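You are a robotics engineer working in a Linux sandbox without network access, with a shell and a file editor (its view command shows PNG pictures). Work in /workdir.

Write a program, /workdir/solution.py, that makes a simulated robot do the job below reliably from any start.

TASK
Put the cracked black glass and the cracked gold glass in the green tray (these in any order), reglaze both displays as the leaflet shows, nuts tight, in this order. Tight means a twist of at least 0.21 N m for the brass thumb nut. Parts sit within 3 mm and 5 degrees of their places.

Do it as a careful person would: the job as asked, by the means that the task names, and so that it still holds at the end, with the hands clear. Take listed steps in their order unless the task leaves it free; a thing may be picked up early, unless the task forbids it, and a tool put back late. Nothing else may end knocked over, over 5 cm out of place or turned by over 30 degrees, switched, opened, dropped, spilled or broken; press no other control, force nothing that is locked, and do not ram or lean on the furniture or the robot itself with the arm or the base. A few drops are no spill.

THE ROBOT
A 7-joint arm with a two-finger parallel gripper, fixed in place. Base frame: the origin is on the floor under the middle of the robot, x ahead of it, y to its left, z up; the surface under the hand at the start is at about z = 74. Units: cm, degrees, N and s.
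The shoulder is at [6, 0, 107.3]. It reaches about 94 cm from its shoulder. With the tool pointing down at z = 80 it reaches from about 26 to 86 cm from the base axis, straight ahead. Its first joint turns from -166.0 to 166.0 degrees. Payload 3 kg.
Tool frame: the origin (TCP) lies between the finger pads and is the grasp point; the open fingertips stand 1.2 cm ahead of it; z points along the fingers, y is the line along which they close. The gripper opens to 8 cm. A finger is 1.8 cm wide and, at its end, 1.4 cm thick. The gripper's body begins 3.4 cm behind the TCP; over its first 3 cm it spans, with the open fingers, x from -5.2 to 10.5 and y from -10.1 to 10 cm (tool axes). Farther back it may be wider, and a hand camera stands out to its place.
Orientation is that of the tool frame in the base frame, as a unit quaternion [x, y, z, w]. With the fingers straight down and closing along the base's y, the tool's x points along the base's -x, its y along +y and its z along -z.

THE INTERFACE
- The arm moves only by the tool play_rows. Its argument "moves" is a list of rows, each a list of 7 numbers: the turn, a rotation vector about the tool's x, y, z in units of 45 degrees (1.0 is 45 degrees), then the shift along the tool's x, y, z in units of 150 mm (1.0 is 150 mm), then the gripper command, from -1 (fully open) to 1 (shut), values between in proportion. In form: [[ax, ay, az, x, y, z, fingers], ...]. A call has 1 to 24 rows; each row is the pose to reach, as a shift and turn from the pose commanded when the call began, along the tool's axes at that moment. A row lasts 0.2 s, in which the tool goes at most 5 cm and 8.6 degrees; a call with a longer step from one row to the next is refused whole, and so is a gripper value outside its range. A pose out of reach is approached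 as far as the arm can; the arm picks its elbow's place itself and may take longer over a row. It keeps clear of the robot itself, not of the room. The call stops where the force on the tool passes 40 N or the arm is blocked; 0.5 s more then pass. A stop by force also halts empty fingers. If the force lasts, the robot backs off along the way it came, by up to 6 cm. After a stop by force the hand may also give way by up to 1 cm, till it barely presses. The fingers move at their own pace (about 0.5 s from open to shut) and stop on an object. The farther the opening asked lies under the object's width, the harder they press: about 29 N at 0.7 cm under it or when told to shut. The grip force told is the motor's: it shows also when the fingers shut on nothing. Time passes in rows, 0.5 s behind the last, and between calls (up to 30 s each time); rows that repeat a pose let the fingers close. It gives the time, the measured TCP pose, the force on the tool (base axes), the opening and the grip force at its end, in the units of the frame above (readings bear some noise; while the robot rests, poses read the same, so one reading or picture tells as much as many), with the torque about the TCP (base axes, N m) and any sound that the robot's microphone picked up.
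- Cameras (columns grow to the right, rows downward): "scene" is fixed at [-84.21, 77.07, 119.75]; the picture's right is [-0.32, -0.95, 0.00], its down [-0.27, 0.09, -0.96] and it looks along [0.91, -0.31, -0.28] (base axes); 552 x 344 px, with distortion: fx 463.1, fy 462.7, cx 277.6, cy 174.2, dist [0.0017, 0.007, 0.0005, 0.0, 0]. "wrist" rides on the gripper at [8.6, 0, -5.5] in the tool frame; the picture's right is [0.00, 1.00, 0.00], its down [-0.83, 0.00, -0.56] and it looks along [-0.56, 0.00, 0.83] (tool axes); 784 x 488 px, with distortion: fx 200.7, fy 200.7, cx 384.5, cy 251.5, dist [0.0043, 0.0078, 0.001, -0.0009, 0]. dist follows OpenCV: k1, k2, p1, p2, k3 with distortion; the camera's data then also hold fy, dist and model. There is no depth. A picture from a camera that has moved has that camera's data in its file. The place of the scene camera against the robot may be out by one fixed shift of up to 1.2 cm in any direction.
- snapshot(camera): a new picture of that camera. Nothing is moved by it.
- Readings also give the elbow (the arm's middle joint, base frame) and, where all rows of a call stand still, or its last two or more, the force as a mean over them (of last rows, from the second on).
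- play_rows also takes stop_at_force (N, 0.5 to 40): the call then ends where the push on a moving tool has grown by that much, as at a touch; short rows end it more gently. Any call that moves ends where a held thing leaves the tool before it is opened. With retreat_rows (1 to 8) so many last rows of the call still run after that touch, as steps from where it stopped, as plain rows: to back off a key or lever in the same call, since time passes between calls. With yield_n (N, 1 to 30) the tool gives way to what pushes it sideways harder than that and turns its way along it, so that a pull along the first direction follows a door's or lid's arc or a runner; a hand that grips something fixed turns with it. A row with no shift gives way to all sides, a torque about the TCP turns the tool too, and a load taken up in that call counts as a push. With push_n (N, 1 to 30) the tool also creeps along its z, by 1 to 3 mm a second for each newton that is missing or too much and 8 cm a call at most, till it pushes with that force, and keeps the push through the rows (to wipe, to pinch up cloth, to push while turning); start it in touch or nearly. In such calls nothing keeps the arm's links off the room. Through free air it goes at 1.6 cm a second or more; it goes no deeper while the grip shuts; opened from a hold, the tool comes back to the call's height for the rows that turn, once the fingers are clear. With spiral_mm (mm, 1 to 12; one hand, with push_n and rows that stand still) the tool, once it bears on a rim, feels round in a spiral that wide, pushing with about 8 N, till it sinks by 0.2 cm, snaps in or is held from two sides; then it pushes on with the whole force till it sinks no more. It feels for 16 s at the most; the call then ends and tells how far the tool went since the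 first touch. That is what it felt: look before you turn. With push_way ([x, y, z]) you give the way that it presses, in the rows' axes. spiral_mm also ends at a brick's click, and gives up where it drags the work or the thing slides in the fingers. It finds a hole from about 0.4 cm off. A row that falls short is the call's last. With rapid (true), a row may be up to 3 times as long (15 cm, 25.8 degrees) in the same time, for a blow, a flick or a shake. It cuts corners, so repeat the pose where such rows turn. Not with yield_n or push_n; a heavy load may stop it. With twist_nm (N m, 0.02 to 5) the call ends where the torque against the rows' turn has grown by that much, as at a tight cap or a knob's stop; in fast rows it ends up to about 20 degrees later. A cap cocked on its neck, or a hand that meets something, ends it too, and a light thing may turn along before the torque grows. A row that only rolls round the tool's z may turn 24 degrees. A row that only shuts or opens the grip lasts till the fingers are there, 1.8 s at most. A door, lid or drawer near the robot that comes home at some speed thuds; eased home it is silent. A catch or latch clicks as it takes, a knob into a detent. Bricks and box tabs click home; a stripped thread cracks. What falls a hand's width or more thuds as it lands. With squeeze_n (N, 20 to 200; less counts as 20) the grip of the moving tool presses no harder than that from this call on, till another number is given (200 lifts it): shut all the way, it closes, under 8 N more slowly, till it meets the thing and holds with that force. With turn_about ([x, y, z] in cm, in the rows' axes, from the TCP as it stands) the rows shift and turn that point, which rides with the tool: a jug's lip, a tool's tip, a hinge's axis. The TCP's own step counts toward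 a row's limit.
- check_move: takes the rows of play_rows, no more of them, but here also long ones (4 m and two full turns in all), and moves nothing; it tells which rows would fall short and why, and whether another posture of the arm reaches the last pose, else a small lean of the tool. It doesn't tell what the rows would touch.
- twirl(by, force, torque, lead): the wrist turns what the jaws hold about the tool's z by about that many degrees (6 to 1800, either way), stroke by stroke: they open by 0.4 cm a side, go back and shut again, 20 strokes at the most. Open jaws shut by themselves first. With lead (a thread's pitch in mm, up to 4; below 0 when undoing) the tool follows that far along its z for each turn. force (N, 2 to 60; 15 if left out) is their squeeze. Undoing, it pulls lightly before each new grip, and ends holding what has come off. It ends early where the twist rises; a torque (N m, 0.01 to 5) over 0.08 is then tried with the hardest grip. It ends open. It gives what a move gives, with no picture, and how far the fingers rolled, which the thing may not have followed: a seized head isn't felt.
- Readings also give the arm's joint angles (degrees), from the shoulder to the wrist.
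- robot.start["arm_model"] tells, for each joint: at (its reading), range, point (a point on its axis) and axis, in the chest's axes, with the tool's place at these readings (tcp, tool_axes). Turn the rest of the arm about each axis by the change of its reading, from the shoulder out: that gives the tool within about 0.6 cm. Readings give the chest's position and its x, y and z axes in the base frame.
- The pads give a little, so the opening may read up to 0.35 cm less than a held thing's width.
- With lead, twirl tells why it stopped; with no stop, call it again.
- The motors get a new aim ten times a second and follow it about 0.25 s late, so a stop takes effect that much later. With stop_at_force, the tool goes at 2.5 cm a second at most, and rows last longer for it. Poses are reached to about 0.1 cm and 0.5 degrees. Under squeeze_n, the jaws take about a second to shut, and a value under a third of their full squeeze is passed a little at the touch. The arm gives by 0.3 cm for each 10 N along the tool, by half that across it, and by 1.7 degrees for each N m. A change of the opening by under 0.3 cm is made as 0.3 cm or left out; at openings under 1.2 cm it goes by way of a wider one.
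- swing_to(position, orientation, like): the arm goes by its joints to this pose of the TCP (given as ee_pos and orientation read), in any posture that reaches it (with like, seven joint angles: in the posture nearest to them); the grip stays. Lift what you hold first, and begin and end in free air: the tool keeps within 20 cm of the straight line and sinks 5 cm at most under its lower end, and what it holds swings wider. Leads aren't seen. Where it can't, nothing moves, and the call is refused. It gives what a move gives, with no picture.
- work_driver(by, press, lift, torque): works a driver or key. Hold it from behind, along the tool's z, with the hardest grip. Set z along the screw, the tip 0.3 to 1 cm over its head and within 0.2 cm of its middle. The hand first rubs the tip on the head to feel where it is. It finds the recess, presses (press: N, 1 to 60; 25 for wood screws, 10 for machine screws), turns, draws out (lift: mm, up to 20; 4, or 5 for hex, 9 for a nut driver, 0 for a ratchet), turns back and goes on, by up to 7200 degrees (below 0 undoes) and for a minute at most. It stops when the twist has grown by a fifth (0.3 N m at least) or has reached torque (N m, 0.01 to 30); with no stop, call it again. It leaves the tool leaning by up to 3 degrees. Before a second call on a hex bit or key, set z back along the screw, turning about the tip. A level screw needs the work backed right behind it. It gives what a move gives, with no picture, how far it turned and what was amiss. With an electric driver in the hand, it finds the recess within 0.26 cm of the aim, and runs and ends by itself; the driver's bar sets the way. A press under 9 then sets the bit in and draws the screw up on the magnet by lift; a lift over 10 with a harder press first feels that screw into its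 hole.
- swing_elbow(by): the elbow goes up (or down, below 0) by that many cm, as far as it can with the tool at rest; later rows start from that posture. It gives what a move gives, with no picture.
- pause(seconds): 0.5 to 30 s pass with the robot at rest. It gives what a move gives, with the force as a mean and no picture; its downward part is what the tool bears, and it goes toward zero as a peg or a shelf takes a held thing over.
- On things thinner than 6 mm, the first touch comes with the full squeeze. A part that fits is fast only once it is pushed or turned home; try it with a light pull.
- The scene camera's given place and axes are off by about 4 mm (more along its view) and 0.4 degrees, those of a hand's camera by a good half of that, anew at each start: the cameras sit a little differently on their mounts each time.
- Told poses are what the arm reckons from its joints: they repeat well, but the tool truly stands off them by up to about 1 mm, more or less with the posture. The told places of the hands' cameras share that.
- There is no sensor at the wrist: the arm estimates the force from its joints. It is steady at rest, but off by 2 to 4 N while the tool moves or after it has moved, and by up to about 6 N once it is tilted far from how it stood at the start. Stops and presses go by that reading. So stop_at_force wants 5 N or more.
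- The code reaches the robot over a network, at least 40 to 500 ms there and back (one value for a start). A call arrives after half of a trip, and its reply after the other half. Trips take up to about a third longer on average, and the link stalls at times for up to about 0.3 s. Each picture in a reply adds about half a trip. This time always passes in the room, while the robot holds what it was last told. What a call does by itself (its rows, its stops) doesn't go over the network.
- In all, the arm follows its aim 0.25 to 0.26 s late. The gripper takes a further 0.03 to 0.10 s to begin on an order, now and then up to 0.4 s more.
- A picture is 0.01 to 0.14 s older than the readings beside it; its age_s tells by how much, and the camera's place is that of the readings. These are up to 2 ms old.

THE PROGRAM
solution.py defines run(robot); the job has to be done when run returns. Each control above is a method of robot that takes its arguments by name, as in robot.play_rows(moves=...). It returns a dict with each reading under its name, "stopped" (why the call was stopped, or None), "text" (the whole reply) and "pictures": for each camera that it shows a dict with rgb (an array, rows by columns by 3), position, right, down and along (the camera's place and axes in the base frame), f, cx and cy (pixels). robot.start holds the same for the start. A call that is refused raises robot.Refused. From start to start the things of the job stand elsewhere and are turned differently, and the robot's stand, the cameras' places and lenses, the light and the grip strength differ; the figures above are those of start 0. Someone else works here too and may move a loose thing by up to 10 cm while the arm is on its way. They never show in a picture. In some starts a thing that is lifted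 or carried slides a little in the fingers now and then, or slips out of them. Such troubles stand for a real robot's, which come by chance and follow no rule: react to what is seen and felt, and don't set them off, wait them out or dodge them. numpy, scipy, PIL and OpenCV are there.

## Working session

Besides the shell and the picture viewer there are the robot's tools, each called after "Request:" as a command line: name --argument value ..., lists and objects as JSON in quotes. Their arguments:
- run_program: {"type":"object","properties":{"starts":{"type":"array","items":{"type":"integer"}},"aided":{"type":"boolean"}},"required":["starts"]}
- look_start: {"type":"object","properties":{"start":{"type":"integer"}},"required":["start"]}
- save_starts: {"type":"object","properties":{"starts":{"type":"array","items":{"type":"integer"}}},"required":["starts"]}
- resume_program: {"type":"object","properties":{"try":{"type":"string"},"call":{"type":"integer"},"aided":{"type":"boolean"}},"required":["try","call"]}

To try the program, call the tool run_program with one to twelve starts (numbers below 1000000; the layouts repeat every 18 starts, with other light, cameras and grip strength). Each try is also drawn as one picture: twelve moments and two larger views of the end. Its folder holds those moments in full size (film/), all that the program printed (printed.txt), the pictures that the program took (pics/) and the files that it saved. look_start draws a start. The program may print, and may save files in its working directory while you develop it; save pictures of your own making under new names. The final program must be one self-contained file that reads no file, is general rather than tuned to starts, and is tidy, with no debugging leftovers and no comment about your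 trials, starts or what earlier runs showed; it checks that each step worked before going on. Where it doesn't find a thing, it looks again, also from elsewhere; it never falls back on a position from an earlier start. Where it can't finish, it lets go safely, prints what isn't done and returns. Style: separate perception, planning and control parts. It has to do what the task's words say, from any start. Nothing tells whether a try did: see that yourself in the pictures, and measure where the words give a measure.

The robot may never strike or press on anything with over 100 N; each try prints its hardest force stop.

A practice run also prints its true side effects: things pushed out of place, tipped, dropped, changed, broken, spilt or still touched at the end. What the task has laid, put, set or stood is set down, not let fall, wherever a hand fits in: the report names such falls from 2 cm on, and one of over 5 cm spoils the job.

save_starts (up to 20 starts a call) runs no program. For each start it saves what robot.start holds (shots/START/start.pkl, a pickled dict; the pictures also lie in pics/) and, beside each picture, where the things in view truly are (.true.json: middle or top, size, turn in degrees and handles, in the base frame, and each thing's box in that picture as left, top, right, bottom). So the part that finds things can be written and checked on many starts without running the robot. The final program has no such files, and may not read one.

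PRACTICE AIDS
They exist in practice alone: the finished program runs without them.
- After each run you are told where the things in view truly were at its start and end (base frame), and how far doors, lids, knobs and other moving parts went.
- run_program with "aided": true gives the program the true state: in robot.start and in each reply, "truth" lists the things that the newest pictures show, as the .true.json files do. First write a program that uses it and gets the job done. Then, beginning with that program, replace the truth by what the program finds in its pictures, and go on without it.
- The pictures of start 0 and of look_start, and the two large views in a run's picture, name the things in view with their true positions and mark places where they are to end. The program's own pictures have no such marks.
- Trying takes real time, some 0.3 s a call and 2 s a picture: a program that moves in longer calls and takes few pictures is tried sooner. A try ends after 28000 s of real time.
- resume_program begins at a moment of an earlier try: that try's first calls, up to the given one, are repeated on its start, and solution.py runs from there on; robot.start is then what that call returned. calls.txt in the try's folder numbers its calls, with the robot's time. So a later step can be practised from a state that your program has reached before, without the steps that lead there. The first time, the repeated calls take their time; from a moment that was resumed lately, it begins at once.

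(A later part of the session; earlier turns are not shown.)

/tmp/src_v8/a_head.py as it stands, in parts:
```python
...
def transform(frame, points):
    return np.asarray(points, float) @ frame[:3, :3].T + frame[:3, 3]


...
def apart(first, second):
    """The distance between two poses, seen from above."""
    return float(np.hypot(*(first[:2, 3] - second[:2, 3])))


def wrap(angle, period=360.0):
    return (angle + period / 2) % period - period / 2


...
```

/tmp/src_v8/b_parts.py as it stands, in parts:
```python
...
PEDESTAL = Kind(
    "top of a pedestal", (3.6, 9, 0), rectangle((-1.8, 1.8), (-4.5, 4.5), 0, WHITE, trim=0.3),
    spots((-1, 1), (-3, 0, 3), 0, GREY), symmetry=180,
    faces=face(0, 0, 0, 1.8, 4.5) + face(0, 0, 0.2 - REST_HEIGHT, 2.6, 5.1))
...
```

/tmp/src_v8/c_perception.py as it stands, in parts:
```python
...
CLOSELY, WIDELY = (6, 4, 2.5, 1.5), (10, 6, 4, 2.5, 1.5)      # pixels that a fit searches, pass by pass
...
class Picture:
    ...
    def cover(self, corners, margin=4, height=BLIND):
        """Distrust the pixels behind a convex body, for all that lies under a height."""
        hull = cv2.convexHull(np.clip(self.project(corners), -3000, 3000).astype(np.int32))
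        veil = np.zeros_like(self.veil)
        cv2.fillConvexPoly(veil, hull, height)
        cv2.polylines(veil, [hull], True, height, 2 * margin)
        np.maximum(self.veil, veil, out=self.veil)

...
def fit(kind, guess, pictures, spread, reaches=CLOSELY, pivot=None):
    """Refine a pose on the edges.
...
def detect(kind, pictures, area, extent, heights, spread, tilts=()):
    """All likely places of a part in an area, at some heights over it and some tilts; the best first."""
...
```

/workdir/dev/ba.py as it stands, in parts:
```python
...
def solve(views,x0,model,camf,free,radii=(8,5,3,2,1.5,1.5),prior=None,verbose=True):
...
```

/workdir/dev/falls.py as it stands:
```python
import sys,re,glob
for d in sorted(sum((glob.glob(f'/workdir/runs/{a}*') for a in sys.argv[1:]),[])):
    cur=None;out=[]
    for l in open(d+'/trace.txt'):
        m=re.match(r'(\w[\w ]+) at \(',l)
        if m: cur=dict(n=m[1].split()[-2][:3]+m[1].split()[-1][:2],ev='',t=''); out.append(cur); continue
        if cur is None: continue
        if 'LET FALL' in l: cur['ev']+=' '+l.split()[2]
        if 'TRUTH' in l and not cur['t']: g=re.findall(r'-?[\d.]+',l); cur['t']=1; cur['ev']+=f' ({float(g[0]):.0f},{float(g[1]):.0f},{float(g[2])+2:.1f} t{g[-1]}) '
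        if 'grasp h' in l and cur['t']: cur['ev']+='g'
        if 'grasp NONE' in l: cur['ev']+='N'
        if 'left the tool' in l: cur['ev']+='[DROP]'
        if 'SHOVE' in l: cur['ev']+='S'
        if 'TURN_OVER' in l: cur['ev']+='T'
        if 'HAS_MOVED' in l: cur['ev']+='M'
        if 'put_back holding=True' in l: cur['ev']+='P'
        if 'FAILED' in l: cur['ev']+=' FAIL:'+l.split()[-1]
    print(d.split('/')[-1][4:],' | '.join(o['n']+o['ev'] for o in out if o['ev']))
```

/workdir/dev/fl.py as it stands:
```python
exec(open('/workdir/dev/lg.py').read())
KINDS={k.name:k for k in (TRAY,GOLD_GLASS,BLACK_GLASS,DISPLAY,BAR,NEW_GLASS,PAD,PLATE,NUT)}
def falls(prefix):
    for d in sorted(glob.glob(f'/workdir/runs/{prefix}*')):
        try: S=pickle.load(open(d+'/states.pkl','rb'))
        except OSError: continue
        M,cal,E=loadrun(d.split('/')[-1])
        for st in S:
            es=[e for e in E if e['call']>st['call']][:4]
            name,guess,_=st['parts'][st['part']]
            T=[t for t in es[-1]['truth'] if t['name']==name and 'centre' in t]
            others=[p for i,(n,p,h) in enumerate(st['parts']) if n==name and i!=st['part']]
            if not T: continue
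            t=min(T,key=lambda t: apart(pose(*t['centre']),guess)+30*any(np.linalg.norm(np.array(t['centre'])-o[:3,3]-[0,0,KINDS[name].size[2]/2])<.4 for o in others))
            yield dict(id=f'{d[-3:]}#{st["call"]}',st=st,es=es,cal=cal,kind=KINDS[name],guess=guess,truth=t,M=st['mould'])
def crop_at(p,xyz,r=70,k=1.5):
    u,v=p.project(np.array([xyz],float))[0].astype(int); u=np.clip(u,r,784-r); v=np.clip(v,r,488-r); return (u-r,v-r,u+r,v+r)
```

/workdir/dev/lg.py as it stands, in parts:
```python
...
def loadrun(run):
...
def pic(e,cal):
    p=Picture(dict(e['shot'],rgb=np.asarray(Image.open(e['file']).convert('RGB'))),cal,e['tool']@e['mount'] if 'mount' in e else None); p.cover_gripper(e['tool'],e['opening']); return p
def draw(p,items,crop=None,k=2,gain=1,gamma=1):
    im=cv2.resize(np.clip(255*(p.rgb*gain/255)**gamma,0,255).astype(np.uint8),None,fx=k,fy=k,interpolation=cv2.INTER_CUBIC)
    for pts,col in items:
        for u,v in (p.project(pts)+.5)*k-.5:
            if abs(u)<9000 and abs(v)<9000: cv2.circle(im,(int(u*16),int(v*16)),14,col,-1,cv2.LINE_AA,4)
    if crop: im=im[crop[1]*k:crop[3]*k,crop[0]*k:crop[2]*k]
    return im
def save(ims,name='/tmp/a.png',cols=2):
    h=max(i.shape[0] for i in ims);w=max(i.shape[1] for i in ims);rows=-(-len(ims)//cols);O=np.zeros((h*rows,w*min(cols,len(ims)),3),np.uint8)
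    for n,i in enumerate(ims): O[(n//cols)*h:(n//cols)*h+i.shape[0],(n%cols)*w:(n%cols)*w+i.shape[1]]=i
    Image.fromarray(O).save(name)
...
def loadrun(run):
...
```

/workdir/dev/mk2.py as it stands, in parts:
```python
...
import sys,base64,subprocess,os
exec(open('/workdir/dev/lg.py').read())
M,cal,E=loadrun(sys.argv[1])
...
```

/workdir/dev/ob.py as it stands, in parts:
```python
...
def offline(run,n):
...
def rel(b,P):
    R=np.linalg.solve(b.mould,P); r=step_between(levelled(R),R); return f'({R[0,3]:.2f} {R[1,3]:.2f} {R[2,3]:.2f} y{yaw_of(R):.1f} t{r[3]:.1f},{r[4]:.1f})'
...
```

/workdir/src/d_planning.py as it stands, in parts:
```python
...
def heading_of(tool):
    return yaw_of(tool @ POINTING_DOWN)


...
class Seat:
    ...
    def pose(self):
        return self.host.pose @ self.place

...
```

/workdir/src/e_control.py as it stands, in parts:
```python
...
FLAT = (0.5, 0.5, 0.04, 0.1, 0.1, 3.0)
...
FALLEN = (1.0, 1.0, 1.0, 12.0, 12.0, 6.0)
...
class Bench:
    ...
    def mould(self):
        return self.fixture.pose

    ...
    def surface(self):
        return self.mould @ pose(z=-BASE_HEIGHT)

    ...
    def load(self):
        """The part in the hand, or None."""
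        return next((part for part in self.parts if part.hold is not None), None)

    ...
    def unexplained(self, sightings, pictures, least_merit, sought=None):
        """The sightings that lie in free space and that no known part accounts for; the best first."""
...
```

```bash
cd /workdir; python3 dev/falls.py 096 | cut -c1-420
```

```text
start1809 golglN (-23,-10,1.6 t22) Sg | blaglN (-33,-14,0.3 t3) Sg | bardiN (-34,-18,0.0 t0) g #227g | bardiN (-23,-13,0.3 t0) g #293g | guiba #346 (-1,-12,-0.0 t180) gTg | guiba #447 (-0,6,1.9 t0) g | prepa #557 (-11,-1,4.2 t46) g | prepl #648 (12,11,2.0 t18) g | thunu #733 (29,-7,2.4 t0) g
start1812 golgl #45 (-22,-7,2.7 t0) g | bardi #120 (-2,-2,2.8 t2) g | bardi #171 (-14,-4,0.0 t0) SSg | guiba #302 (0,6,1.9 t0) g | whigl #378 (34,-6,2.5 t0) g | prepa #426 (-24,-4,2.5 t0) g | thunu #530 (17,-12,-0.0 t0) g
start1813 blagl #69 (-28,-8,2.7 t0) g | bardi[DROP] (-18,-9,2.5 t0) g[DROP]g | guiba #229 (2,-16,-0.0 t0) g | guiba #275 (1,12,-0.1 t180) gTg | whigl #371 (14,-3,-0.0 t0) Sg | whigl[DROP] #448 (28,-5,1.1 t17) SgSSSg | prepl #673 (31,17,0.0 t0) Ng | thunu (27,-18,0.0 t0) g #842gTg
start1814 golglN (-22,-8,1.5 t21) Sg | blaglN (-33,-8,0.9 t19) Sg #199N FAIL:found
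start1815 golgl #65 | bardiN (-34,-11,2.4 t0) g #118g | bardiN (-24,-11,2.4 t0) g #185 | guiba #213 (-0,-16,-0.0 t0) g | guiba #265 (5,14,-0.0 t0) Ng | whigl #331 (14,-8,1.4 t151) SSSgTgTSgTg | whiglN (28,-12,2.5 t0) g | prepa #676 (-40,14,2.4 t0) g
start1816 golgl #42 (-20,-4,2.0 t19) gg #96 | blaglN (-32,-9,1.4 t29) Sg | bardi #191 (-5,-5,2.9 t7) g | bardiN (-23,-11,0.3 t0) g[DROP]g | guiba #309 (-0,-6,1.9 t0) g | whigl #429 (2,-3,3.4 t4) g | whigl[DROP] #498 (28,-11,2.5 t0) g | prepa #571 (-23,-9,2.4 t0) g | prepl (32,6,0.1 t0) g #672g
start1817 blagl #69 FAIL:found
start1818 golgl #45 (-19,-10,2.8 t0) g | guiba #171 (-0,-15,-0.0 t0) g[DROP]gggTg | whigl #357 (-4,0,2.8 t0) g[DROP] | prepa #468 (-25,6,2.1 t13) g | prepl #521 (12,11,2.0 t18) g[DROP]g | thunu #604T (26,-9,2.6 t0) g | thunu #707 (26,-7,2.6 t0) g
start1820 blagl #69 (-24,9,0.5 t2) g | guiba #172 (-2,-11,1.6 t11) g | guiba #236 (0,6,1.9 t0) g | whigl #301 (-4,0,2.8 t0) g | whigl #370 (27,-14,2.5 t0) g | prepa #418 (-35,-11,1.5 t31) SSSSSgggSggg FAIL:finds
start1822 golgl #42 (-21,-4,2.7 t2) g | blagl #96 (-28,-4,2.6 t2) g | bardi #150 (-15,-8,0.0 t0) SgggSgggSggg FAIL:finds
start1823 golgl #45 (-22,-3,2.6 t2) g | blaglN (-26,-11,2.6 t0) g #119g | bardi #183 (-14,-9,1.2 t18) SSg | bardiN (-27,-12,2.5 t0) g #294g | prepa #442 (-36,-8,1.3 t28) SgggSgggSggg FAIL:finds
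start1825 blagl #65 (-26,8,2.0 t14) g | bardi #115 (-18,-7,2.5 t0) g | bardi #174 (-23,-5,0.2 t180) gT[DROP]gg | whigl #427 (22,-8,1.4 t23) Sg[DROP]g[DROP]g | prepa #573 (-40,13,2.4 t0) g | prepl #624 (25,10,-0.0 t0) g | thunu #680 (26,-5,-0.0 t0) g | thunu #733 (21,-5,-0.0 t180) gTg
```

```bash
cd /workdir && f(){ awk -v a="$2" '$0~a{p=1} p' runs/096_start$1/trace.txt | grep -vE "locate|   same|put_back holding=False|taken as|LOOK_FOR" | cut -c1-150 | head -$3; }; echo 1822; f 1822 "LET FALL #150" 24; echo 1823; f 1823 "LET FALL #442" 24; echo 1820; f 1820 "LET FALL #418" 38
```

```text
1822
  LET FALL #150 at (-10.52 -6.41 4.98 y-0.8 t-0.1,0.0)
   found (-15.11 -8.37 -2.00 y-1.1 t-0.3,0.3) m0.89 DISPLAY TRUTH (-15.13 -8.36 -1.90 y-0.9) tilt 0
  drag plan True cpu 66
  SHOVE #164 (-15.11 -8.37 -0.60 y-164.9 t0.0,-0.0) by [-0.13 -7.  ]
  #168 refresh      (-15.14 -8.42 -1.98 y-0.9 t1.3,-0.1) m0.92 moved 0.06/1.6 err[-0.04 -0.04]
  #170 STOP play<lower<_lower: in row 19: the force on the tool changed by as much as was ask F=[-0.4, 0.0, 2.6] w=1.98
  pedestals (-20.40 -10.56 0.50 y-0.8 t0.0,0.0)
   found (-15.36 -13.85 -2.00 y-0.8 t-0.1,0.8) m0.98 DISPLAY TRUTH (-15.41 -13.88 -1.90 y-0.9) tilt 0
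  #194 refresh      (-15.37 -13.89 -1.97 y-0.8 t0.4,0.0) m1.00 moved 0.05/0.9 err[ 0.02 -0.04]
  grasp h-90 [-0.01 -5.5  -0.14] lean 0 open 6.8
  #195 STOP play<lower<_lower: in row 8: the force on the tool changed by as much as was aske F=[-0.2, -0.3, 1.6] w=6.78
  #196 refresh      (-15.37 -13.91 -1.99 y-0.8 t0.3,0.2) m0.94 moved 0.03/0.2 err[ 0.   -0.05]
   found (-15.36 -13.87 -2.00 y-0.8 t-0.2,1.0) m0.98 DISPLAY TRUTH (-15.41 -13.88 -1.90 y-0.9) tilt 0
  #215 refresh      (-15.37 -13.84 -2.06 y-0.7 t0.0,-0.0) m1.00 moved 0.07/1.0 err[ 0.06 -0.  ]
  grasp h90 [-0.01 -5.5  -0.14] lean 0 open 6.8
  #216 STOP play<lower<_lower: in row 9: the force on the tool changed by as much as was aske F=[0.5, 0.5, 0.2] w=6.78
  #217 refresh      (-15.37 -13.84 -2.05 y-0.7 t-0.1,0.0) m1.00 moved 0.01/0.1 err[ 0.05 -0.  ]
   found (-15.37 -13.88 -1.98 y-0.8 t-0.2,0.8) m0.99 DISPLAY TRUTH (-15.41 -13.88 -1.90 y-0.9) tilt 0
  #235 refresh      (-15.36 -13.81 -2.07 y-0.8 t-0.1,0.1) m1.00 moved 0.12/0.7 err[0.08 0.  ]
  grasp h90 [-0.01 -5.5  -0.07] lean 6 open 6.8
  #240 STOP play<lower<_lower: in row 5: the force on the tool changed by as much as was aske F=[1.0, -0.9, -0.3] w=6.78
  #241 refresh      (-15.35 -13.84 -2.07 y-0.8 t0.1,-0.1) m0.97 moved 0.03/0.2 err[ 0.07 -0.02]
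   found (-15.36 -13.87 -1.97 y-0.9 t-0.2,0.7) m0.99 DISPLAY TRUTH (-15.41 -13.88 -1.90 y-0.9) tilt 0
  drag plan True cpu 130
1823
  LET FALL #442 at (-31.67 -7.00 4.87 y174.9 t-0.1,-0.2)
   shifted [-0.09  0.01 -0.06]
   found (-35.89 -8.41 -0.74 y174.8 t0.3,-29.4) m1.00 PAD TRUTH (-35.78 -8.38 -0.49 y-5.0) tilt 28
  drag plan True cpu 183
  SHOVE #456 (-35.70 -8.42 0.95 y-180.0 t-0.0,-0.0) by [ 2.16 -7.62]
  #459 refresh      (-35.90 -8.42 -0.78 y174.8 t0.2,-27.3) m1.00 moved 0.18/2.1 err[-0.11  0.06]
  #461 STOP play<lower<_lower: in row 16: the force on the tool changed by as much as was ask F=[1.0, 0.3, -0.3] w=2.11
  pedestals (-40.00 -8.65 0.50 y173.7 t0.0,-0.0) (-27.46 -12.12 0.50 y-6.9 t0.0,0.0)
   found (-34.39 -12.72 -1.92 y174.7 t0.0,-3.5) m0.92 PAD TRUTH (-34.29 -12.69 -1.59 y-5.0) tilt 4
  #485 refresh      (-34.38 -12.67 -1.92 y174.7 t-0.0,-0.0) m0.81 moved 0.10/0.0 err[-0.05  0.08]
  grasp h90 [0.  4.6 0.2] lean 0 open 7.0
  #486 STOP play<lower<_lower: in row 6: the force on the tool changed by as much as was aske F=[-0.6, -1.0, 1.5] w=6.96
  #487 refresh      (-34.41 -12.64 -1.94 y174.6 t-0.0,-0.0) m0.56 moved 0.07/0.1 err[-0.05  0.02]
   found (-34.45 -12.69 -1.86 y175.0 t0.1,-2.3) m0.91 PAD TRUTH (-34.36 -12.62 -1.59 y-5.0) tilt 4
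  #506 refresh      (-34.42 -12.54 -1.98 y175.0 t0.0,-0.0) m0.85 moved 0.16/0.0 err[0.02 0.1 ]
  grasp h-90 [0.  4.6 0.2] lean 0 open 7.0
  #507 STOP play<lower<_lower: in row 6: the force on the tool changed by as much as was aske F=[-1.5, -0.4, 3.3] w=6.96
  #508 refresh      (-34.45 -12.49 -2.00 y174.7 t-0.0,-0.0) m0.64 moved 0.05/0.3 err[0.03 0.05]
   found (-34.53 -12.61 -1.87 y175.3 t0.3,-2.6) m0.91 PAD TRUTH (-34.43 -12.55 -1.59 y-5.0) tilt 4
  #527 refresh      (-34.50 -12.57 -1.94 y175.4 t0.0,-0.0) m0.88 moved 0.07/0.1 err[-0.07  0.04]
  grasp h90 [0.   3.7  0.32] lean 12 open 6.1
  #528 STOP play<lower<_lower: in row 6: the force on the tool changed by as much as was aske F=[0.4, 0.6, 1.4] w=6.07
  #529 refresh      (-34.53 -12.56 -1.93 y175.5 t0.0,-0.0) m0.80 moved 0.08/0.1 err[-0.07  0.06]
   found (-34.53 -12.61 -1.88 y175.6 t0.1,-3.5) m0.91 PAD TRUTH (-34.43 -12.55 -1.59 y-4.0) tilt 4
1820
  LET FALL #418 at (-30.37 -9.05 4.84 y2.3 t0.1,0.1)
   found (-35.27 -11.34 -0.52 y5.7 t1.3,31.7) m1.00 PAD TRUTH (-35.17 -11.34 -0.35 y6.1) tilt 31
  drag plan True cpu 146
  SHOVE #432 (-35.06 -11.32 1.14 y-179.9 t0.0,-0.0) by [0.95 3.82]
  #435 refresh      (-35.31 -11.32 -0.55 y5.8 t1.5,30.1) m1.00 moved 0.15/1.6 err[-0.09  0.12]
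  #437 STOP play<lower<_lower: in row 15: the force on the tool changed by as much as was ask F=[0.7, -1.4, 1.2] w=2.1
  pedestals (-38.50 -11.21 0.50 y2.7 t0.0,0.0) (-29.04 -13.27 0.50 y10.6 t0.0,0.0)
   found (-35.08 -10.12 -0.72 y2.3 t-0.4,29.7) m1.00 PAD TRUTH (-34.96 -10.14 -0.55 y2.1) tilt 28
  drag plan True cpu 163
  SHOVE #457 (-34.89 -10.11 0.98 y-179.9 t0.0,-0.0) by [0.72 0.41]
  #460 refresh      (-35.14 -10.11 -0.78 y2.5 t-0.1,27.9) m0.95 moved 0.22/1.8 err[-0.11  0.15]
  #462 STOP play<lower<_lower: in row 15: the force on the tool changed by as much as was ask F=[2.5, -2.8, 5.1] w=2.1
  pedestals (-38.50 -11.21 0.50 y2.7 t0.0,0.0) (-29.06 -13.28 0.50 y10.6 t0.0,0.0)
   found (-35.04 -10.05 -0.73 y2.3 t-0.4,29.0) m1.00 PAD TRUTH (-34.96 -10.14 -0.55 y2.1) tilt 28
  drag plan True cpu 178
  SHOVE #482 (-34.85 -10.04 0.95 y-179.9 t0.0,-0.0) by [ 0.75 -0.35]
  #485 refresh      (-35.14 -10.05 -0.80 y2.4 t0.1,27.3) m0.94 moved 0.22/1.7 err[-0.06  0.19]
  #487 STOP play<lower<_lower: in row 16: the force on the tool changed by as much as was ask F=[0.8, -0.5, 1.1] w=2.1
  pedestals (-38.50 -11.21 0.50 y2.7 t0.0,0.0) (-29.06 -13.27 0.50 y10.6 t0.0,0.0)
   found (-34.98 -10.16 -0.76 y2.4 t-0.4,28.7) m1.00 PAD TRUTH (-34.89 -10.21 -0.55 y3.1) tilt 27
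  drag plan True cpu 193
  SHOVE #507 (-34.79 -10.15 0.93 y-179.9 t0.0,-0.0) by [0.72 0.41]
  #510 refresh      (-35.08 -10.13 -0.83 y2.5 t-0.2,26.9) m0.90 moved 0.24/1.7 err[-0.08  0.2 ]
  #512 STOP play<lower<_lower: in row 15: the force on the tool changed by as much as was ask F=[0.1, -0.8, 0.9] w=2.1
  pedestals (-38.50 -11.21 0.50 y2.7 t0.0,0.0) (-29.04 -13.29 0.50 y10.6 t0.0,0.0)
   found (-35.02 -10.11 -0.77 y2.4 t-0.4,28.3) m1.00 PAD TRUTH (-34.96 -10.14 -0.65 y2.1) tilt 27
  drag plan True cpu 209
  SHOVE #532 (-34.83 -10.09 0.92 y-179.9 t0.0,-0.0) by [0.85 2.82]
  #535 refresh      (-35.10 -10.11 -0.86 y2.5 t0.0,26.5) m0.92 moved 0.24/1.9 err[-0.08  0.13]
  #537 STOP play<lower<_lower: in row 16: the force on the tool changed by as much as was ask F=[0.8, -0.7, 1.7] w=2.1
  pedestals (-38.50 -11.21 0.50 y2.7 t0.0,0.0) (-28.93 -13.19 0.50 y9.8 t0.0,0.0)
   found (-34.96 -9.30 -1.86 y2.7 t-0.6,2.8) m0.97 PAD TRUTH (-34.89 -9.36 -1.65 y3.1) tilt 4
  #560 refresh      (-34.96 -9.30 -1.92 y2.9 t0.0,0.0) m0.88 moved 0.12/0.1 err[-0.   0.1]
  grasp h90 [-0.   4.6 -0.2] lean 0 open 7.0
  #561 STOP play<lower<_lower: in row 6: the force on the tool changed by as much as was aske F=[0.2, -3.8, 5.7] w=7.0
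  #562 refresh      (-34.94 -9.24 -1.95 y2.8 t-0.0,0.0) m0.62 moved 0.16/0.1 err[0.05 0.02]
   found (-34.96 -9.23 -1.87 y2.7 t-0.6,4.0) m0.98 PAD TRUTH (-34.96 -9.29 -1.65 y3.1) tilt 4
  #581 refresh      (-34.93 -9.43 -1.90 y3.0 t0.0,-0.0) m0.76 moved 0.22/0.3 err[-0.07 -0.12]
```

```bash
cd /workdir && cat > /tmp/v.py <<'EOF'
exec(open('/workdir/dev/lg.py').read())
ims=[]
for run,calls in (('096_start1822',(194,196,217)),('096_start1823',(485,487,508)),('096_start1820',(560,562,583))):
    M,cal,E=loadrun(run); MV=pickle.load(open(f'/workdir/runs/{run}/moves.pkl','rb'))
    for c in calls:
        e=next(e for e in E if e['call']>=c); p=pic(e,cal); im=draw(p,[],(230,90,560,400),k=2,gamma=.8).copy(); cv2.putText(im,f'{run[-4:]} {e["call"]}',(3,20),0,.7,(255,0,255),2); ims.append(cv2.resize(im,None,fx=.75,fy=.75))
    for m in MV:
        if m[0]=='lower' and calls[0]<=m[1]<=calls[-1]:
            R=[np.linalg.solve(M,x) for x in m[2:5]]; print(run[-4:],m[1],[(transform(r,(0,0,1.2)).round(2).tolist()) for r in R],round(heading_of(R[0])),bool(m[5]))
save(ims,cols=3)
EOF
python3 /tmp/v.py
```

```text
1822 195 [[-15.43, -19.38, 2.09], [-15.45, -19.39, -0.7], [-15.46, -19.43, -0.53]] -91 True
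1822 216 [[-15.45, -19.39, 2.09], [-15.45, -19.34, -0.75], [-15.46, -19.36, -0.49]] 89 True
1823 486 [[-34.91, -17.24, 2.21], [-34.91, -17.2, -0.32], [-34.98, -17.2, 0.54]] -95 True
1823 507 [[-34.98, -17.23, 2.15], [-34.93, -17.07, -0.37], [-35.02, -17.06, 0.49]] 85 True
1820 561 [[-35.21, -4.73, 2.01], [-35.19, -4.7, -0.72], [-35.26, -4.73, 0.48]] 92 True
1820 582 [[-35.15, -4.67, 2.0], [-35.17, -4.83, -0.7], [-35.16, -4.78, 0.49]] -87 True
```

View /tmp/a.png

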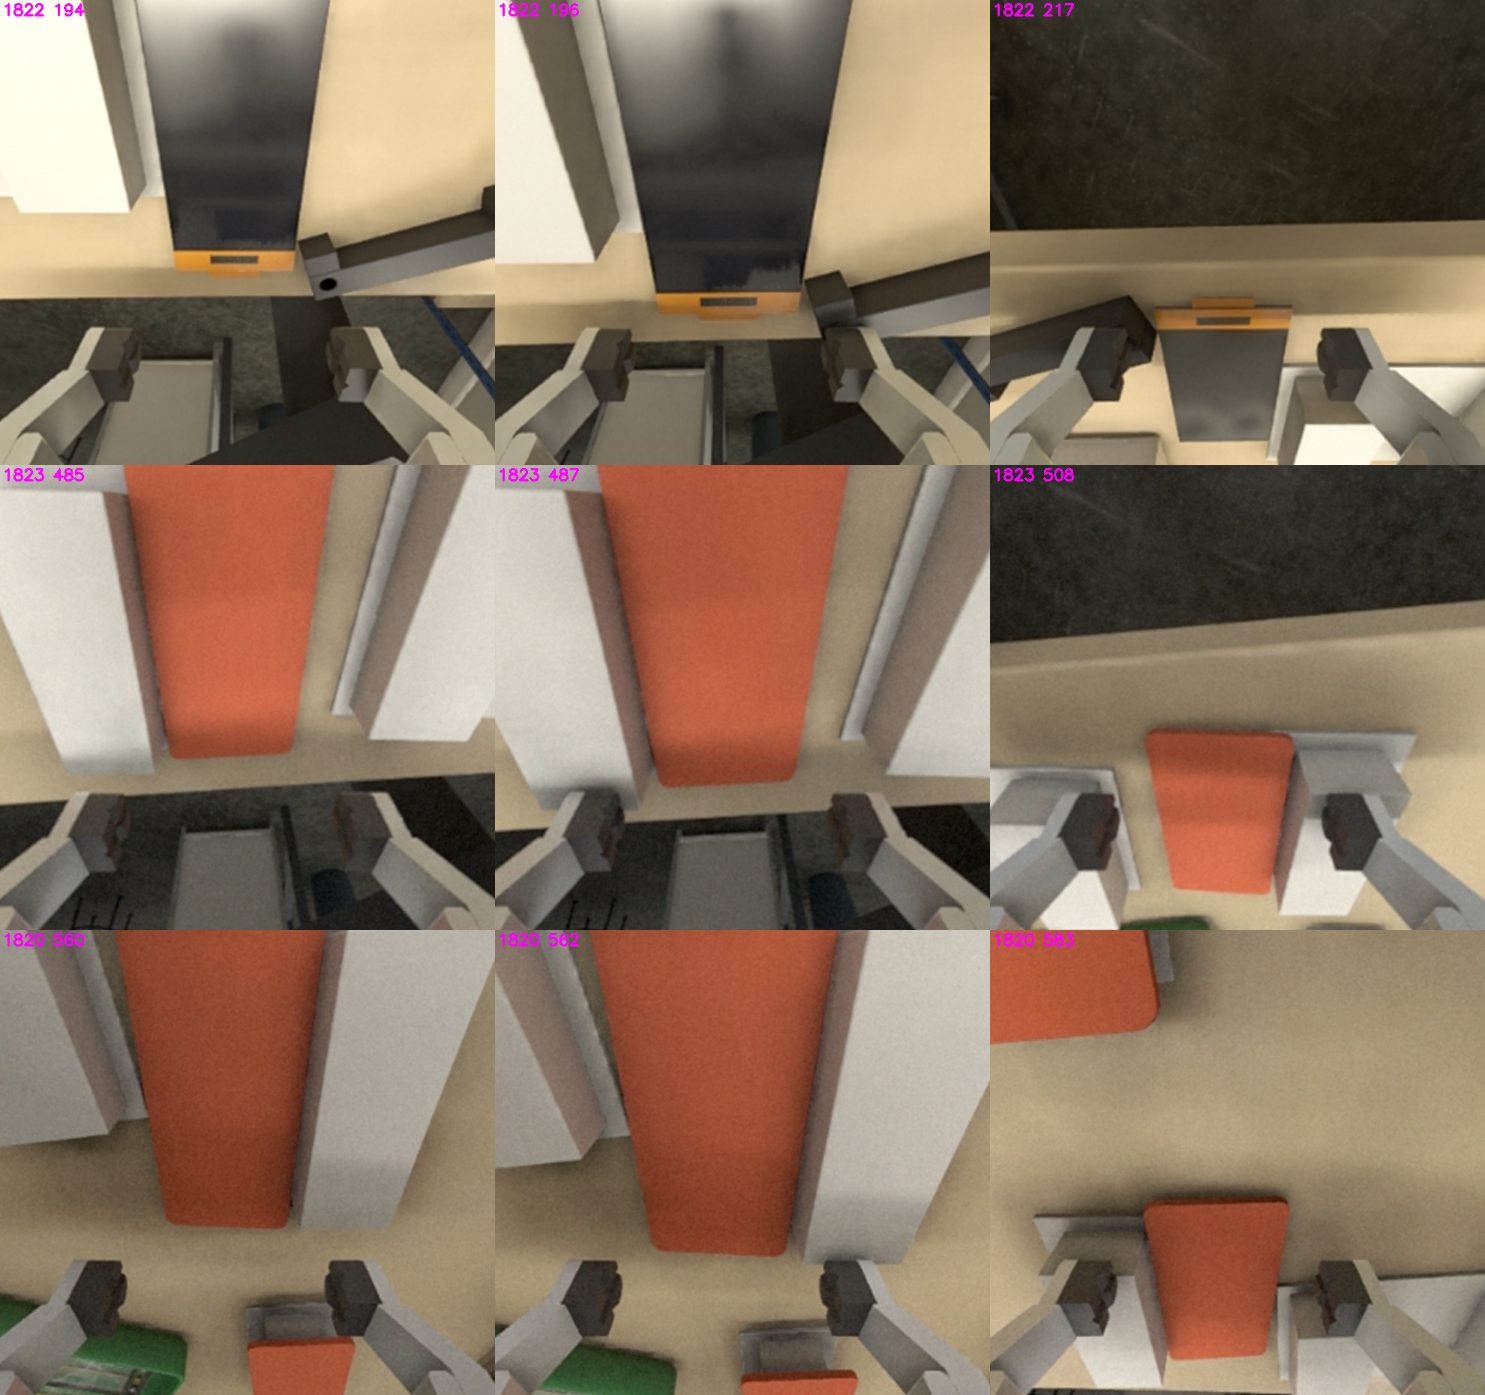

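```bash
cd /workdir && f(){ awk -v a="$2" '$0~a{p=1} p' runs/096_start$1/trace.txt | grep -vE "   same|put_back holding=False|taken as" | cut -c1-150 | head -$3; }; echo 1817; f 1817 "cracked black glass at" 16; echo 1814; f 1814 "LET FALL #199" 24
cat > /tmp/v.py <<'EOF'
exec(open('/workdir/dev/lg.py').read())
ims=[]
for run,a,n in (('096_start1817',78,6),('096_start1814',205,40)):
    M,cal,E=loadrun(run); es=[e for e in E if e['call']>=a][:n]
    print([(e['call'],e['label'][:9]) for e in es])
    if n>6: es=es[:3]+es[-3:]
    for e in es:
        im=draw(pic(e,cal),[],(190,20,590,340),k=1,gamma=.7).copy(); cv2.putText(im,f'{run[-4:]} {e["call"]}',(3,20),0,.6,(255,0,255),2); ims.append(im)
save(ims,cols=4)
EOF
python3 /tmp/v.py
```

```text
1817
cracked black glass at (-29.78 -9.55 0.70 y2.9 t0.0,0.0) t=107.9 #57 q3=9.7
  #59 refresh      (-29.75 -9.62 0.70 y2.8 t0.0,0.0) m0.84 moved 0.07/0.1 err[-0.02  0.02]
  grasp h90 [ 0.   0.  -0.8] lean 0 open 7.2
  #65 refresh      (-29.73 -9.61 0.71 y2.8 t-0.0,-0.0) m0.83 moved 0.02/0.0 err[-0.    0.02]
  LET FALL #69 at (-28.69 -5.11 2.88 y2.4 t-0.2,-0.2)
  locate green tray
  #73 locate       (-24.00 8.28 -2.03 y0.0 t-0.0,0.0) m0.92 moved 0.05/0.0 err[0.   0.01]
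  locate bonding mould
  #77 locate       (0.01 0.02 -0.01 y0.0 t0.1,0.0) m0.94 moved 0.02/0.1 err[ 0.03 -0.01]
  LOOK_FOR cracked black glass #77
  FAILED the cracked black glass was not found
real 371s cpu 87s pictures 47
1814
  LET FALL #199 at (-25.76 11.20 2.59 y2.7 t-0.1,-0.2)
  locate green tray
  #203 locate       (-24.25 11.25 -2.05 y2.7 t0.1,0.0) m0.83 moved 0.05/0.1 err[-0.06  0.06]
  locate bonding mould
  #207 locate       (0.02 0.01 -0.02 y0.1 t0.1,-0.0) m0.94 moved 0.03/0.1 err[0.04 0.05]
  LOOK_FOR cracked black glass #207
   found (-21.37 -9.33 -2.09 y-0.2 t-0.3,2.0) m0.53 BLACK_GLASS TRUTH (-25.58 11.25 -1.38 y4.0) tilt 4
  drag plan None cpu 170
  grasp NONE
  locate green tray
  #269 locate       (-24.23 11.25 -2.03 y2.8 t-0.0,0.0) m0.79 moved 0.03/0.1 err[-0.05  0.05]
  locate bonding mould
  #273 locate       (0.02 -0.04 -0.01 y0.0 t0.1,0.0) m0.93 moved 0.05/0.1 err[-0.    0.01]
  LOOK_FOR cracked black glass #273
  FAILED the cracked black glass was not found
real 1246s cpu 272s pictures 148
[(79, 'look<view'), (81, 'look<view'), (83, 'look<view'), (85, 'look<view'), (87, 'look<view'), (89, 'look<view')]
[(205, 'look<view'), (207, 'look<view'), (209, 'look<view'), (211, 'look<view'), (213, 'look<view'), (215, 'look<view'), (217, 'look<view'), (219, 'look<view'), (221, 'look<view'), (223, 'look<view'), (225, 'look<view'), (227, 'look<view'), (229, 'look<view'), (231, 'look<view'), (233, 'look<view'), (235, 'look<view'), (237, 'look<view'), (239, 'look<view'), (241, 'look<view'), (243, 'look<view'), (245, 'look<view'), (247, 'look<view'), (249, 'look<view'), (251, 'look<view'), (253, 'look<view'), (255, 'look<view'), (257, 'look<view'), (259, 'look<view'), (261, 'look<view'), (263, 'look<view'), (265, 'look<view'), (267, 'look<view'), (269, 'look<view'),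 (271, 'look<view'), (273, 'look<view'), (275, 'look<view'), (277, 'look<view'), (279, 'look<view'), (281, 'look<view'), (283, 'look<view')]
```

View /tmp/a.png

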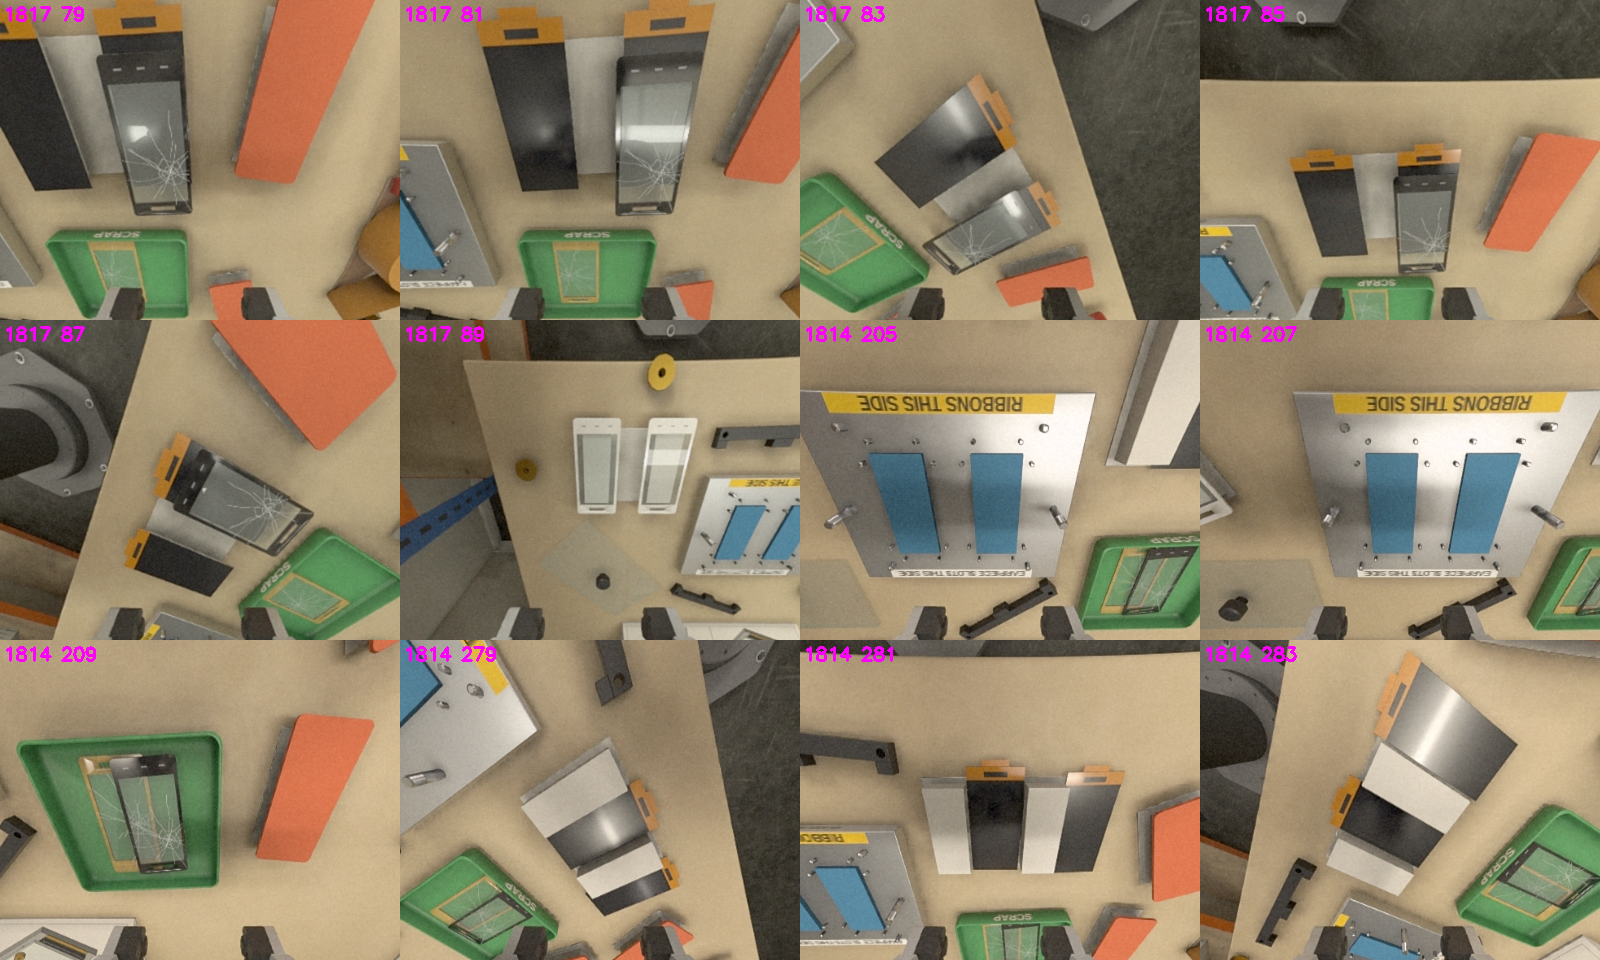

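```bash
cd /workdir && cat > /tmp/v.py <<'EOF'
exec(open('/workdir/dev/ob.py').read())
for run,calls,near in (('096_start1817',(83,85,87),(-29.5,-8.5)),('096_start1814',(209,211),(-25.6,11.2)),('096_start1814',(213,215,217),(-25.6,11.2))):
    b,part,seat=offline(run,1); M,cal,E=loadrun(run)
    if run[-1]=='4':
        tray=seat.host; new=b.mould@pose(-24.25,11.25,-2.0,2.7); ch=new@np.linalg.inv(tray.pose)
        for p in b.parts:
            if p is tray or p.host is tray: p.pose=ch@p.pose
    P=[pic(e,cal) for e in E if e['call'] in calls]
    for p in P:
        for top in b.pedestals: p.cover(transform(top, PEDESTAL.corners), 1, top[2, 3] - 1.2)
    S=detect(part.kind,P,b.surface@pose(*near),(4,4),(part.kind.height,),FLAT)+detect(part.kind,P,b.surface@pose(*near),(4,4),range(5),FALLEN,part.kind.tumbles)
    for s in sorted(S,key=lambda s:-s.merit)[:3]: print(run,rel(b,s.pose),round(s.merit,2),round(s.support,2))
    for o in b.parts:
        if o is not part and o.kind.grip and apart(o.pose,b.mould@pose(*near))<5: s=fit(o.kind,o.pose,P,FLAT,WIDELY); print('   other',o.kind.name,rel(b,s.pose),round(s.merit,2))
    print('   kept',[round(s.merit,2) for s in b.unexplained(S,P,.3,part)])
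EOF
python3 /tmp/v.py; grep -n "^class Sighting" -A32 src/c_perception.py; grep -n "^def judge" -A22 src/c_perception.py;  grep -n "^def detect" -A24 src/c_perception.py
```

```text
096_start1817 (-29.51 -8.65 0.66 y2.7 t0.7,-0.3) 0.76 0.81
096_start1817 (-29.51 -8.65 0.67 y2.7 t0.1,-0.0) 0.73 0.79
096_start1817 (-26.25 -12.42 -0.48 y94.0 t12.3,-1.9) 0.42 0.44
   other bare display (-29.70 -11.18 0.48 y2.9 t0.0,0.0) 0.86
   kept [np.float64(0.42), np.float64(0.34)]
096_start1814 (-25.63 11.50 -1.52 y-175.6 t0.8,3.7) 0.63 0.92
   other cracked gold glass (-22.69 11.23 -1.56 y2.7 t-0.0,0.0) 0.49
   kept [np.float64(0.63)]
096_start1814 (-25.64 11.27 -1.46 y4.3 t0.5,-4.0) 0.62 0.89
   other cracked gold glass (-22.71 11.23 -1.58 y2.8 t-0.0,-0.0) 0.46
   kept [np.float64(0.62)]
97:class Sighting:
98-    kind: Kind
99-    pose: np.ndarray
100-    support: float                # how well the pictures confirm the edges in view, from 0 to 1
101-    visible: float                # share of the edge points that are in view
102-    likeness: float               # share of the spots in view that have their paint
103-    pictures: list
104-
105-    @property
106-    def merit(self):
107-        return self.support * (0.5 + 0.5 * self.likeness) * min(1.0, self.visible / 0.5)
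108-
109-    def lacks(self, marks):
110-        """Whether the places of some dark dashes on the part are in view, and blank."""
111-        across = box((-0.15, 0, 0.15), np.linspace(-0.4, 0.4, 17), (0,))
112-        contrasts = []
113-        for picture in self.pictures:
114-            points = transform(self.pose, marks[:, None] + across)
115-            pixels = picture.project(points)
116-            if picture.sees(pixels, points[..., 2]).all():
117-                light = picture.sample(pixels, mode=cv2.INTER_CUBIC).reshape(len(marks), 3, 17, 3).mean((1, 3))
118-                beside = np.minimum(light[:, :4].max(1), light[:, -4:].max(1))
119-                contrasts.append(np.median(1 - light[:, 5:12].min(1) / (beside + 1e-6)))
120-        return max(contrasts, default=1.0) < 0.05
121-
122-
123-def find_edges(picture, edges, frame, reach):
124-    """Search along each edge's normal, `reach` pixels either way, for a step of its tone.
125-
126-    Returns the edge points in view (in the part's frame), the pixels found for them, the
127-    normals in the picture, which of the points were found and which lie on lengthwise edges.
128-    """
129-    points, normals = edges[:, :3].copy(), np.c_[edges[:, 3:5], np.zeros(len(edges))]
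162:def judge(kind, frame, pictures):
163-    """How well a part at this pose explains the pictures; its sides and ends count alike."""
164-    agreed, sides, paints, drawing = [], [], [], frame @ kind.drawing
165-    for picture in pictures:
166-        matches = find_edges(picture, kind.edges, drawing, 1.5)
167-        close = matches[3].copy()
168-        close[matches[3]] = abs(misfit(picture, drawing, matches)) < 0.9
169-        agreed.append(close)
170-        sides.append(matches[4])
171-        pixels = picture.project(transform(drawing, kind.spots[None, :, :3]))
172-        paints.append(picture.painted(pixels, kind.spots[:, 3].astype(int))[picture.sees(pixels)])
173-    visible = max(map(len, agreed)) / len(kind.edges)
174-    agreed, sides, paints = map(np.concatenate, (agreed, sides, paints))
175-    shares = [agreed[group].sum() / max(group.sum(), 3) for group in (sides, ~sides)]
176-    likeness = paints.mean() if len(paints) else 0.0
177-    return Sighting(kind, frame, float(np.sqrt(np.prod(shares))), visible, likeness, pictures)
178-
179-
180-def fit(kind, guess, pictures, spread, reaches=CLOSELY, pivot=None):
181-    """Refine a pose on the edges.
182-
183-    `spread` tells how far it may be off along and about the axes of `pivot`, or else its own.
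184-    """
227:def detect(kind, pictures, area, extent, heights, spread, tilts=()):
228-    """All likely places of a part in an area, at some heights over it and some tilts; the best first."""
229-    def places(shape, height, count):
230-        matches = search(shape, pictures, area @ pose(z=height), extent, count=count)
231-        return [place for score, place in matches if score > 0.12]
232-
233-    middle = pose(z=kind.size[2] / 2)
234-    turns = [middle @ motion([0, 0, 0, sign * x, sign * y, 0]) @ np.linalg.inv(middle)
235-             for x, y in tilts for sign in (1, -1)]
236-    guesses = [place @ turn for height in heights for place in places(kind, height, kind.count + 3)
237-               for turn in [pose(), *turns]]
238-    for turn, floor in product(turns, (0, BASE_HEIGHT)) if kind.flat else ():
239-        propped = floor - transform(turn, kind.corners)[:, 2].min()
240-        guesses += [place @ turn for place in places(tilted(kind, turn), propped, kind.count + 1)]
241-    sightings = [fit(kind, guess, pictures, spread, WIDELY if tilts else CLOSELY) for guess in guesses]
242-    sightings.sort(key=lambda s: -s.merit)
243-    sightings += [fit(kind, s.pose @ pose(yaw=180), pictures, spread) for s in sightings[:12] if kind.symmetry == 360]
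244-    distinct = []
245-    for sighting in sorted(sightings, key=lambda s: -s.merit):
246-        if all(apart(sighting.pose, other.pose) > 0.8 * min(kind.size[:2]) for other in distinct):
247-            distinct.append(sighting)
248-    return distinct
249-
250-
251-def calibrate(calibration, pictures, guess):
```

```bash
cd /workdir && cat > /tmp/v.py <<'EOF'
exec(open('/workdir/dev/ob.py').read())
from multiprocessing import Pool
def job(run):
    M,cal,E=loadrun(run); out=[]
    E=[e for e in E[11:] if e['label'].startswith('look<view') and e['truth']]
    trip=[E[i:i+3] for i in range(len(E)-2) if abs(wrap(heading_of(np.linalg.solve(M,E[i]['tool']))-150))<3][:7]
    for es in trip:
        P=[pic(e,cal) for e in es]; T=[t for t in es[1]['truth'] if t['name'] in KINDS and 'centre' in t]
        c=es[1]['tool'][:3,3]
        for t in T:
            if KINDS[t['name']].flat and np.hypot(*(np.array(t['centre'][:2])-c[:2]))<8:
                area=M@pose(*np.linalg.solve(M,pose(*t['centre']))[:2,3],-2)
                for nm in ('BLACK_GLASS','GOLD_GLASS','DISPLAY','FLIPPED_DISPLAY','PAD','NEW_GLASS','BAR','PLATE'):
                    k=globals()[nm]; S=detect(k,P,area,(2,2),(0,2.5),FALLEN)[:1]
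                    for s in S:
                        real=any(u['name']==k.name and np.hypot(*(np.array(u['centre'][:2])-s.pose[:2,3]))<3.5 for u in T)
                        out.append((nm,t['name'],real,s.support,s.merit))
    return out
with Pool(4) as p: R=sum(p.map(job,[d.split('/')[-1] for d in glob.glob('/workdir/runs/09[56]_*')]),[])
pickle.dump(R,open('/tmp/conf.pkl','wb'))
for key in sorted({r[:3] for r in R}):
    v=np.array([r[3:] for r in R if r[:3]==key])
    if (not key[2] and v[:,1].max()>.42) or (key[2] and key[0]=='BLACK_GLASS'): print(key,len(v),'support',np.sort(v[:,0])[::-1][:4] if not key[2] else np.sort(v[:,0])[:8],'merit',np.sort(v[:,1])[::-1][:4] if not key[2] else np.sort(v[:,1])[:8])
EOF
nproc; time OMP_NUM_THREADS=1 timeout 570 python3 /tmp/v.py
```

```text
2
('BLACK_GLASS', 'bare display', False) 58 support [0.65 0.64 0.6  0.59] merit [0.63 0.59 0.59 0.5 ]
('BLACK_GLASS', 'bare display', True) 15 support [0.38 0.51 0.6  0.74 0.75 0.76 0.76 0.76] merit [0.35 0.49 0.58 0.64 0.66 0.72 0.74 0.74]
('BLACK_GLASS', 'cracked black glass', True) 21 support [0.4  0.49 0.6  0.74 0.76 0.76 0.77 0.77] merit [0.38 0.45 0.59 0.63 0.66 0.68 0.7  0.7 ]
('BLACK_GLASS', 'cracked gold glass', False) 13 support [0.63 0.56 0.56 0.56] merit [0.49 0.48 0.48 0.47]
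('BLACK_GLASS', 'new white glass', False) 5 support [0.65 0.65 0.63 0.59] merit [0.64 0.59 0.47 0.45]
('DISPLAY', 'cracked gold glass', False) 6 support [0.53 0.47 0.45 0.44] merit [0.47 0.44 0.42 0.41]
('FLIPPED_DISPLAY', 'cracked black glass', False) 4 support [0.83 0.66 0.51 0.18] merit [0.64 0.48 0.37 0.15]
('FLIPPED_DISPLAY', 'new white glass', False) 3 support [0.81 0.81 0.78] merit [0.63 0.6  0.59]
('NEW_GLASS', 'cracked gold glass', False) 6 support [0.93 0.43 0.28 0.24] merit [0.69 0.4  0.27 0.22]
('PLATE', 'bare display', False) 62 support [0.45 0.42 0.39 0.39] merit [0.45 0.42 0.39 0.39]
real	2m28.051s
user	4m31.980s
sys	0m0.913s
```

```bash
cd /workdir && grep -n "def painted" -A26 src/c_perception.py; grep -n "SOOT" src/a_head.py src/b_parts.py | head -5; grep -n "^def search" -A34 src/c_perception.py
```

```text
72:    def painted(self, pixels, paints):
73-        """Which pixels show their paint."""
74-        hues, ranges = self.sample(pixels, self.hues), PAINTS[paints]
75-        return ((hues > ranges[..., 0]) & (hues < ranges[..., 1])).all(-1)
76-
77-    def cover(self, corners, margin=4, height=BLIND):
78-        """Distrust the pixels behind a convex body, for all that lies under a height."""
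79-        hull = cv2.convexHull(np.clip(self.project(corners), -3000, 3000).astype(np.int32))
80-        veil = np.zeros_like(self.veil)
81-        cv2.fillConvexPoly(veil, hull, height)
82-        cv2.polylines(veil, [hull], True, height, 2 * margin)
83-        np.maximum(self.veil, veil, out=self.veil)
84-
85-    def cover_gripper(self, tool, opening):
86-        """Distrust the pixels behind the fingers and the hand."""
87-        for side in (-1, 1):
88-            tip = box((-.9, .9), (opening / 2, opening / 2 + 1.5), (-.6, 1.2))
89-            shank = np.vstack([box((-.9, .9), (opening / 2 + 1, opening / 2 + 1.6), (-.5,)),
90-                               box((-1.1, 1.1), (opening / 2 + .6, opening / 2 + 2.9), (-3.4,))])
91-            for body in (tip, shank):
92-                self.cover(transform(tool, body * [1, side, 1]), 6)
93-        self.cover(transform(tool, box((-5, 2.6), (-10, 10), (-3.4, -5))), 6)
94-
95-
96-@dataclass
97-class Sighting:
98-    kind: Kind
src/b_parts.py:23:SOOT, CHALK, GREY, AZURE, GRASS, CORAL, AMBER, STRAW, ORANGE, NOT_AMBER, NOT_SOOT = range(len(PAINTS))
src/b_parts.py:195:    "cracked black glass", (5.8, 12.2, 0.2), glass_edges(DARK), glass_spots(SOOT),
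src/b_parts.py:209:    np.vstack([spots(np.linspace(-7, 7, 5), (-0.5,), 1.0, SOOT), spots((-7.8, 0, 7.8), (0.6,), 1.0, SOOT),
src/b_parts.py:210:               spots((-4.2, 4.2), (-2.8, 2.2), 0.7, NOT_SOOT), spots((-10.2, 10.2), (0,), 0.7, NOT_SOOT)]),
src/b_parts.py:223:    ring(0.7, 3.0, SOOT), symmetry=180,
270:def search(kind, pictures, area, extent, turns=None, count=4, scale=4.0):
271-    """The best matches of a part that lies in the xy plane of the pose `area`.
272-
273-    The pictures are redrawn as seen from above at `scale` pixels a cm, and the part's
274-    edges and spots are slid and turned over them, `extent` cm either way from the area's origin.
275-    Returns pairs of a score (at most 1) and a pose, the best first.
276-    """
277-    edges = kind.edges
278-    radius = max(np.hypot(*points[:, :2].T).max() for points in (edges, kind.spots))
279-    border = int(radius * scale) + 2
280-    half = (np.array(extent) * scale).astype(int)
281-    xs, ys = (np.arange(-h - border, h + border + 1) / scale for h in half)
282-    layers = edges[:, [2, 5, 6]]
283-    slopes = {(z, wall, tone): [slope_map(pictures, area @ pose(z=level), xs, ys, TONES[int(tone)])
284-                                for level in ((z, z - wall) if wall > 0.5 else (z,))]
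285-              for z, wall, tone in np.unique(layers, axis=0)}
286-    paints = {(z, paint): paint_map(pictures, area @ pose(z=z), xs, ys, int(paint))
287-              for z, paint in np.unique(kind.spots[:, 2:], axis=0)}
288-    if turns is None:
289-        turns = np.arange(0, kind.symmetry, min(6.0, 100 / (radius * scale)))
290-    columns, rows = 2 * half + 1
291-    best, best_turn = np.full((rows, columns), -1, np.float32), np.zeros((rows, columns))
292-    for turn in turns:
293-        turned = pose(yaw=turn)[:2, :2].T
294-        edge_cells, spot_cells = (np.rint(points[:, :2] @ turned * scale).astype(int) + border
295-                                  for points in (edges, kind.spots))
296-        score, across = np.zeros_like(best), {}
297-        for (i, j), (nx, ny), layer in zip(edge_cells, (edges[:, 3:5] @ turned).round(2), layers):
298-            key = (nx, ny, *layer)
299-            if key not in across:
300-                across[key] = np.max([cv2.addWeighted(x, -nx, y, -ny, 0) for x, y in slopes[key[2:]]], axis=0)
301-            score += across[key][j:j + rows, i:i + columns]
302-        likeness = sum(paints[tuple(layer)][j:j + rows, i:i + columns]
303-                       for (i, j), layer in zip(spot_cells, kind.spots[:, 2:])) / len(kind.spots)
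304-        score *= (0.2 + 0.8 * likeness ** 2) / len(edges)
```

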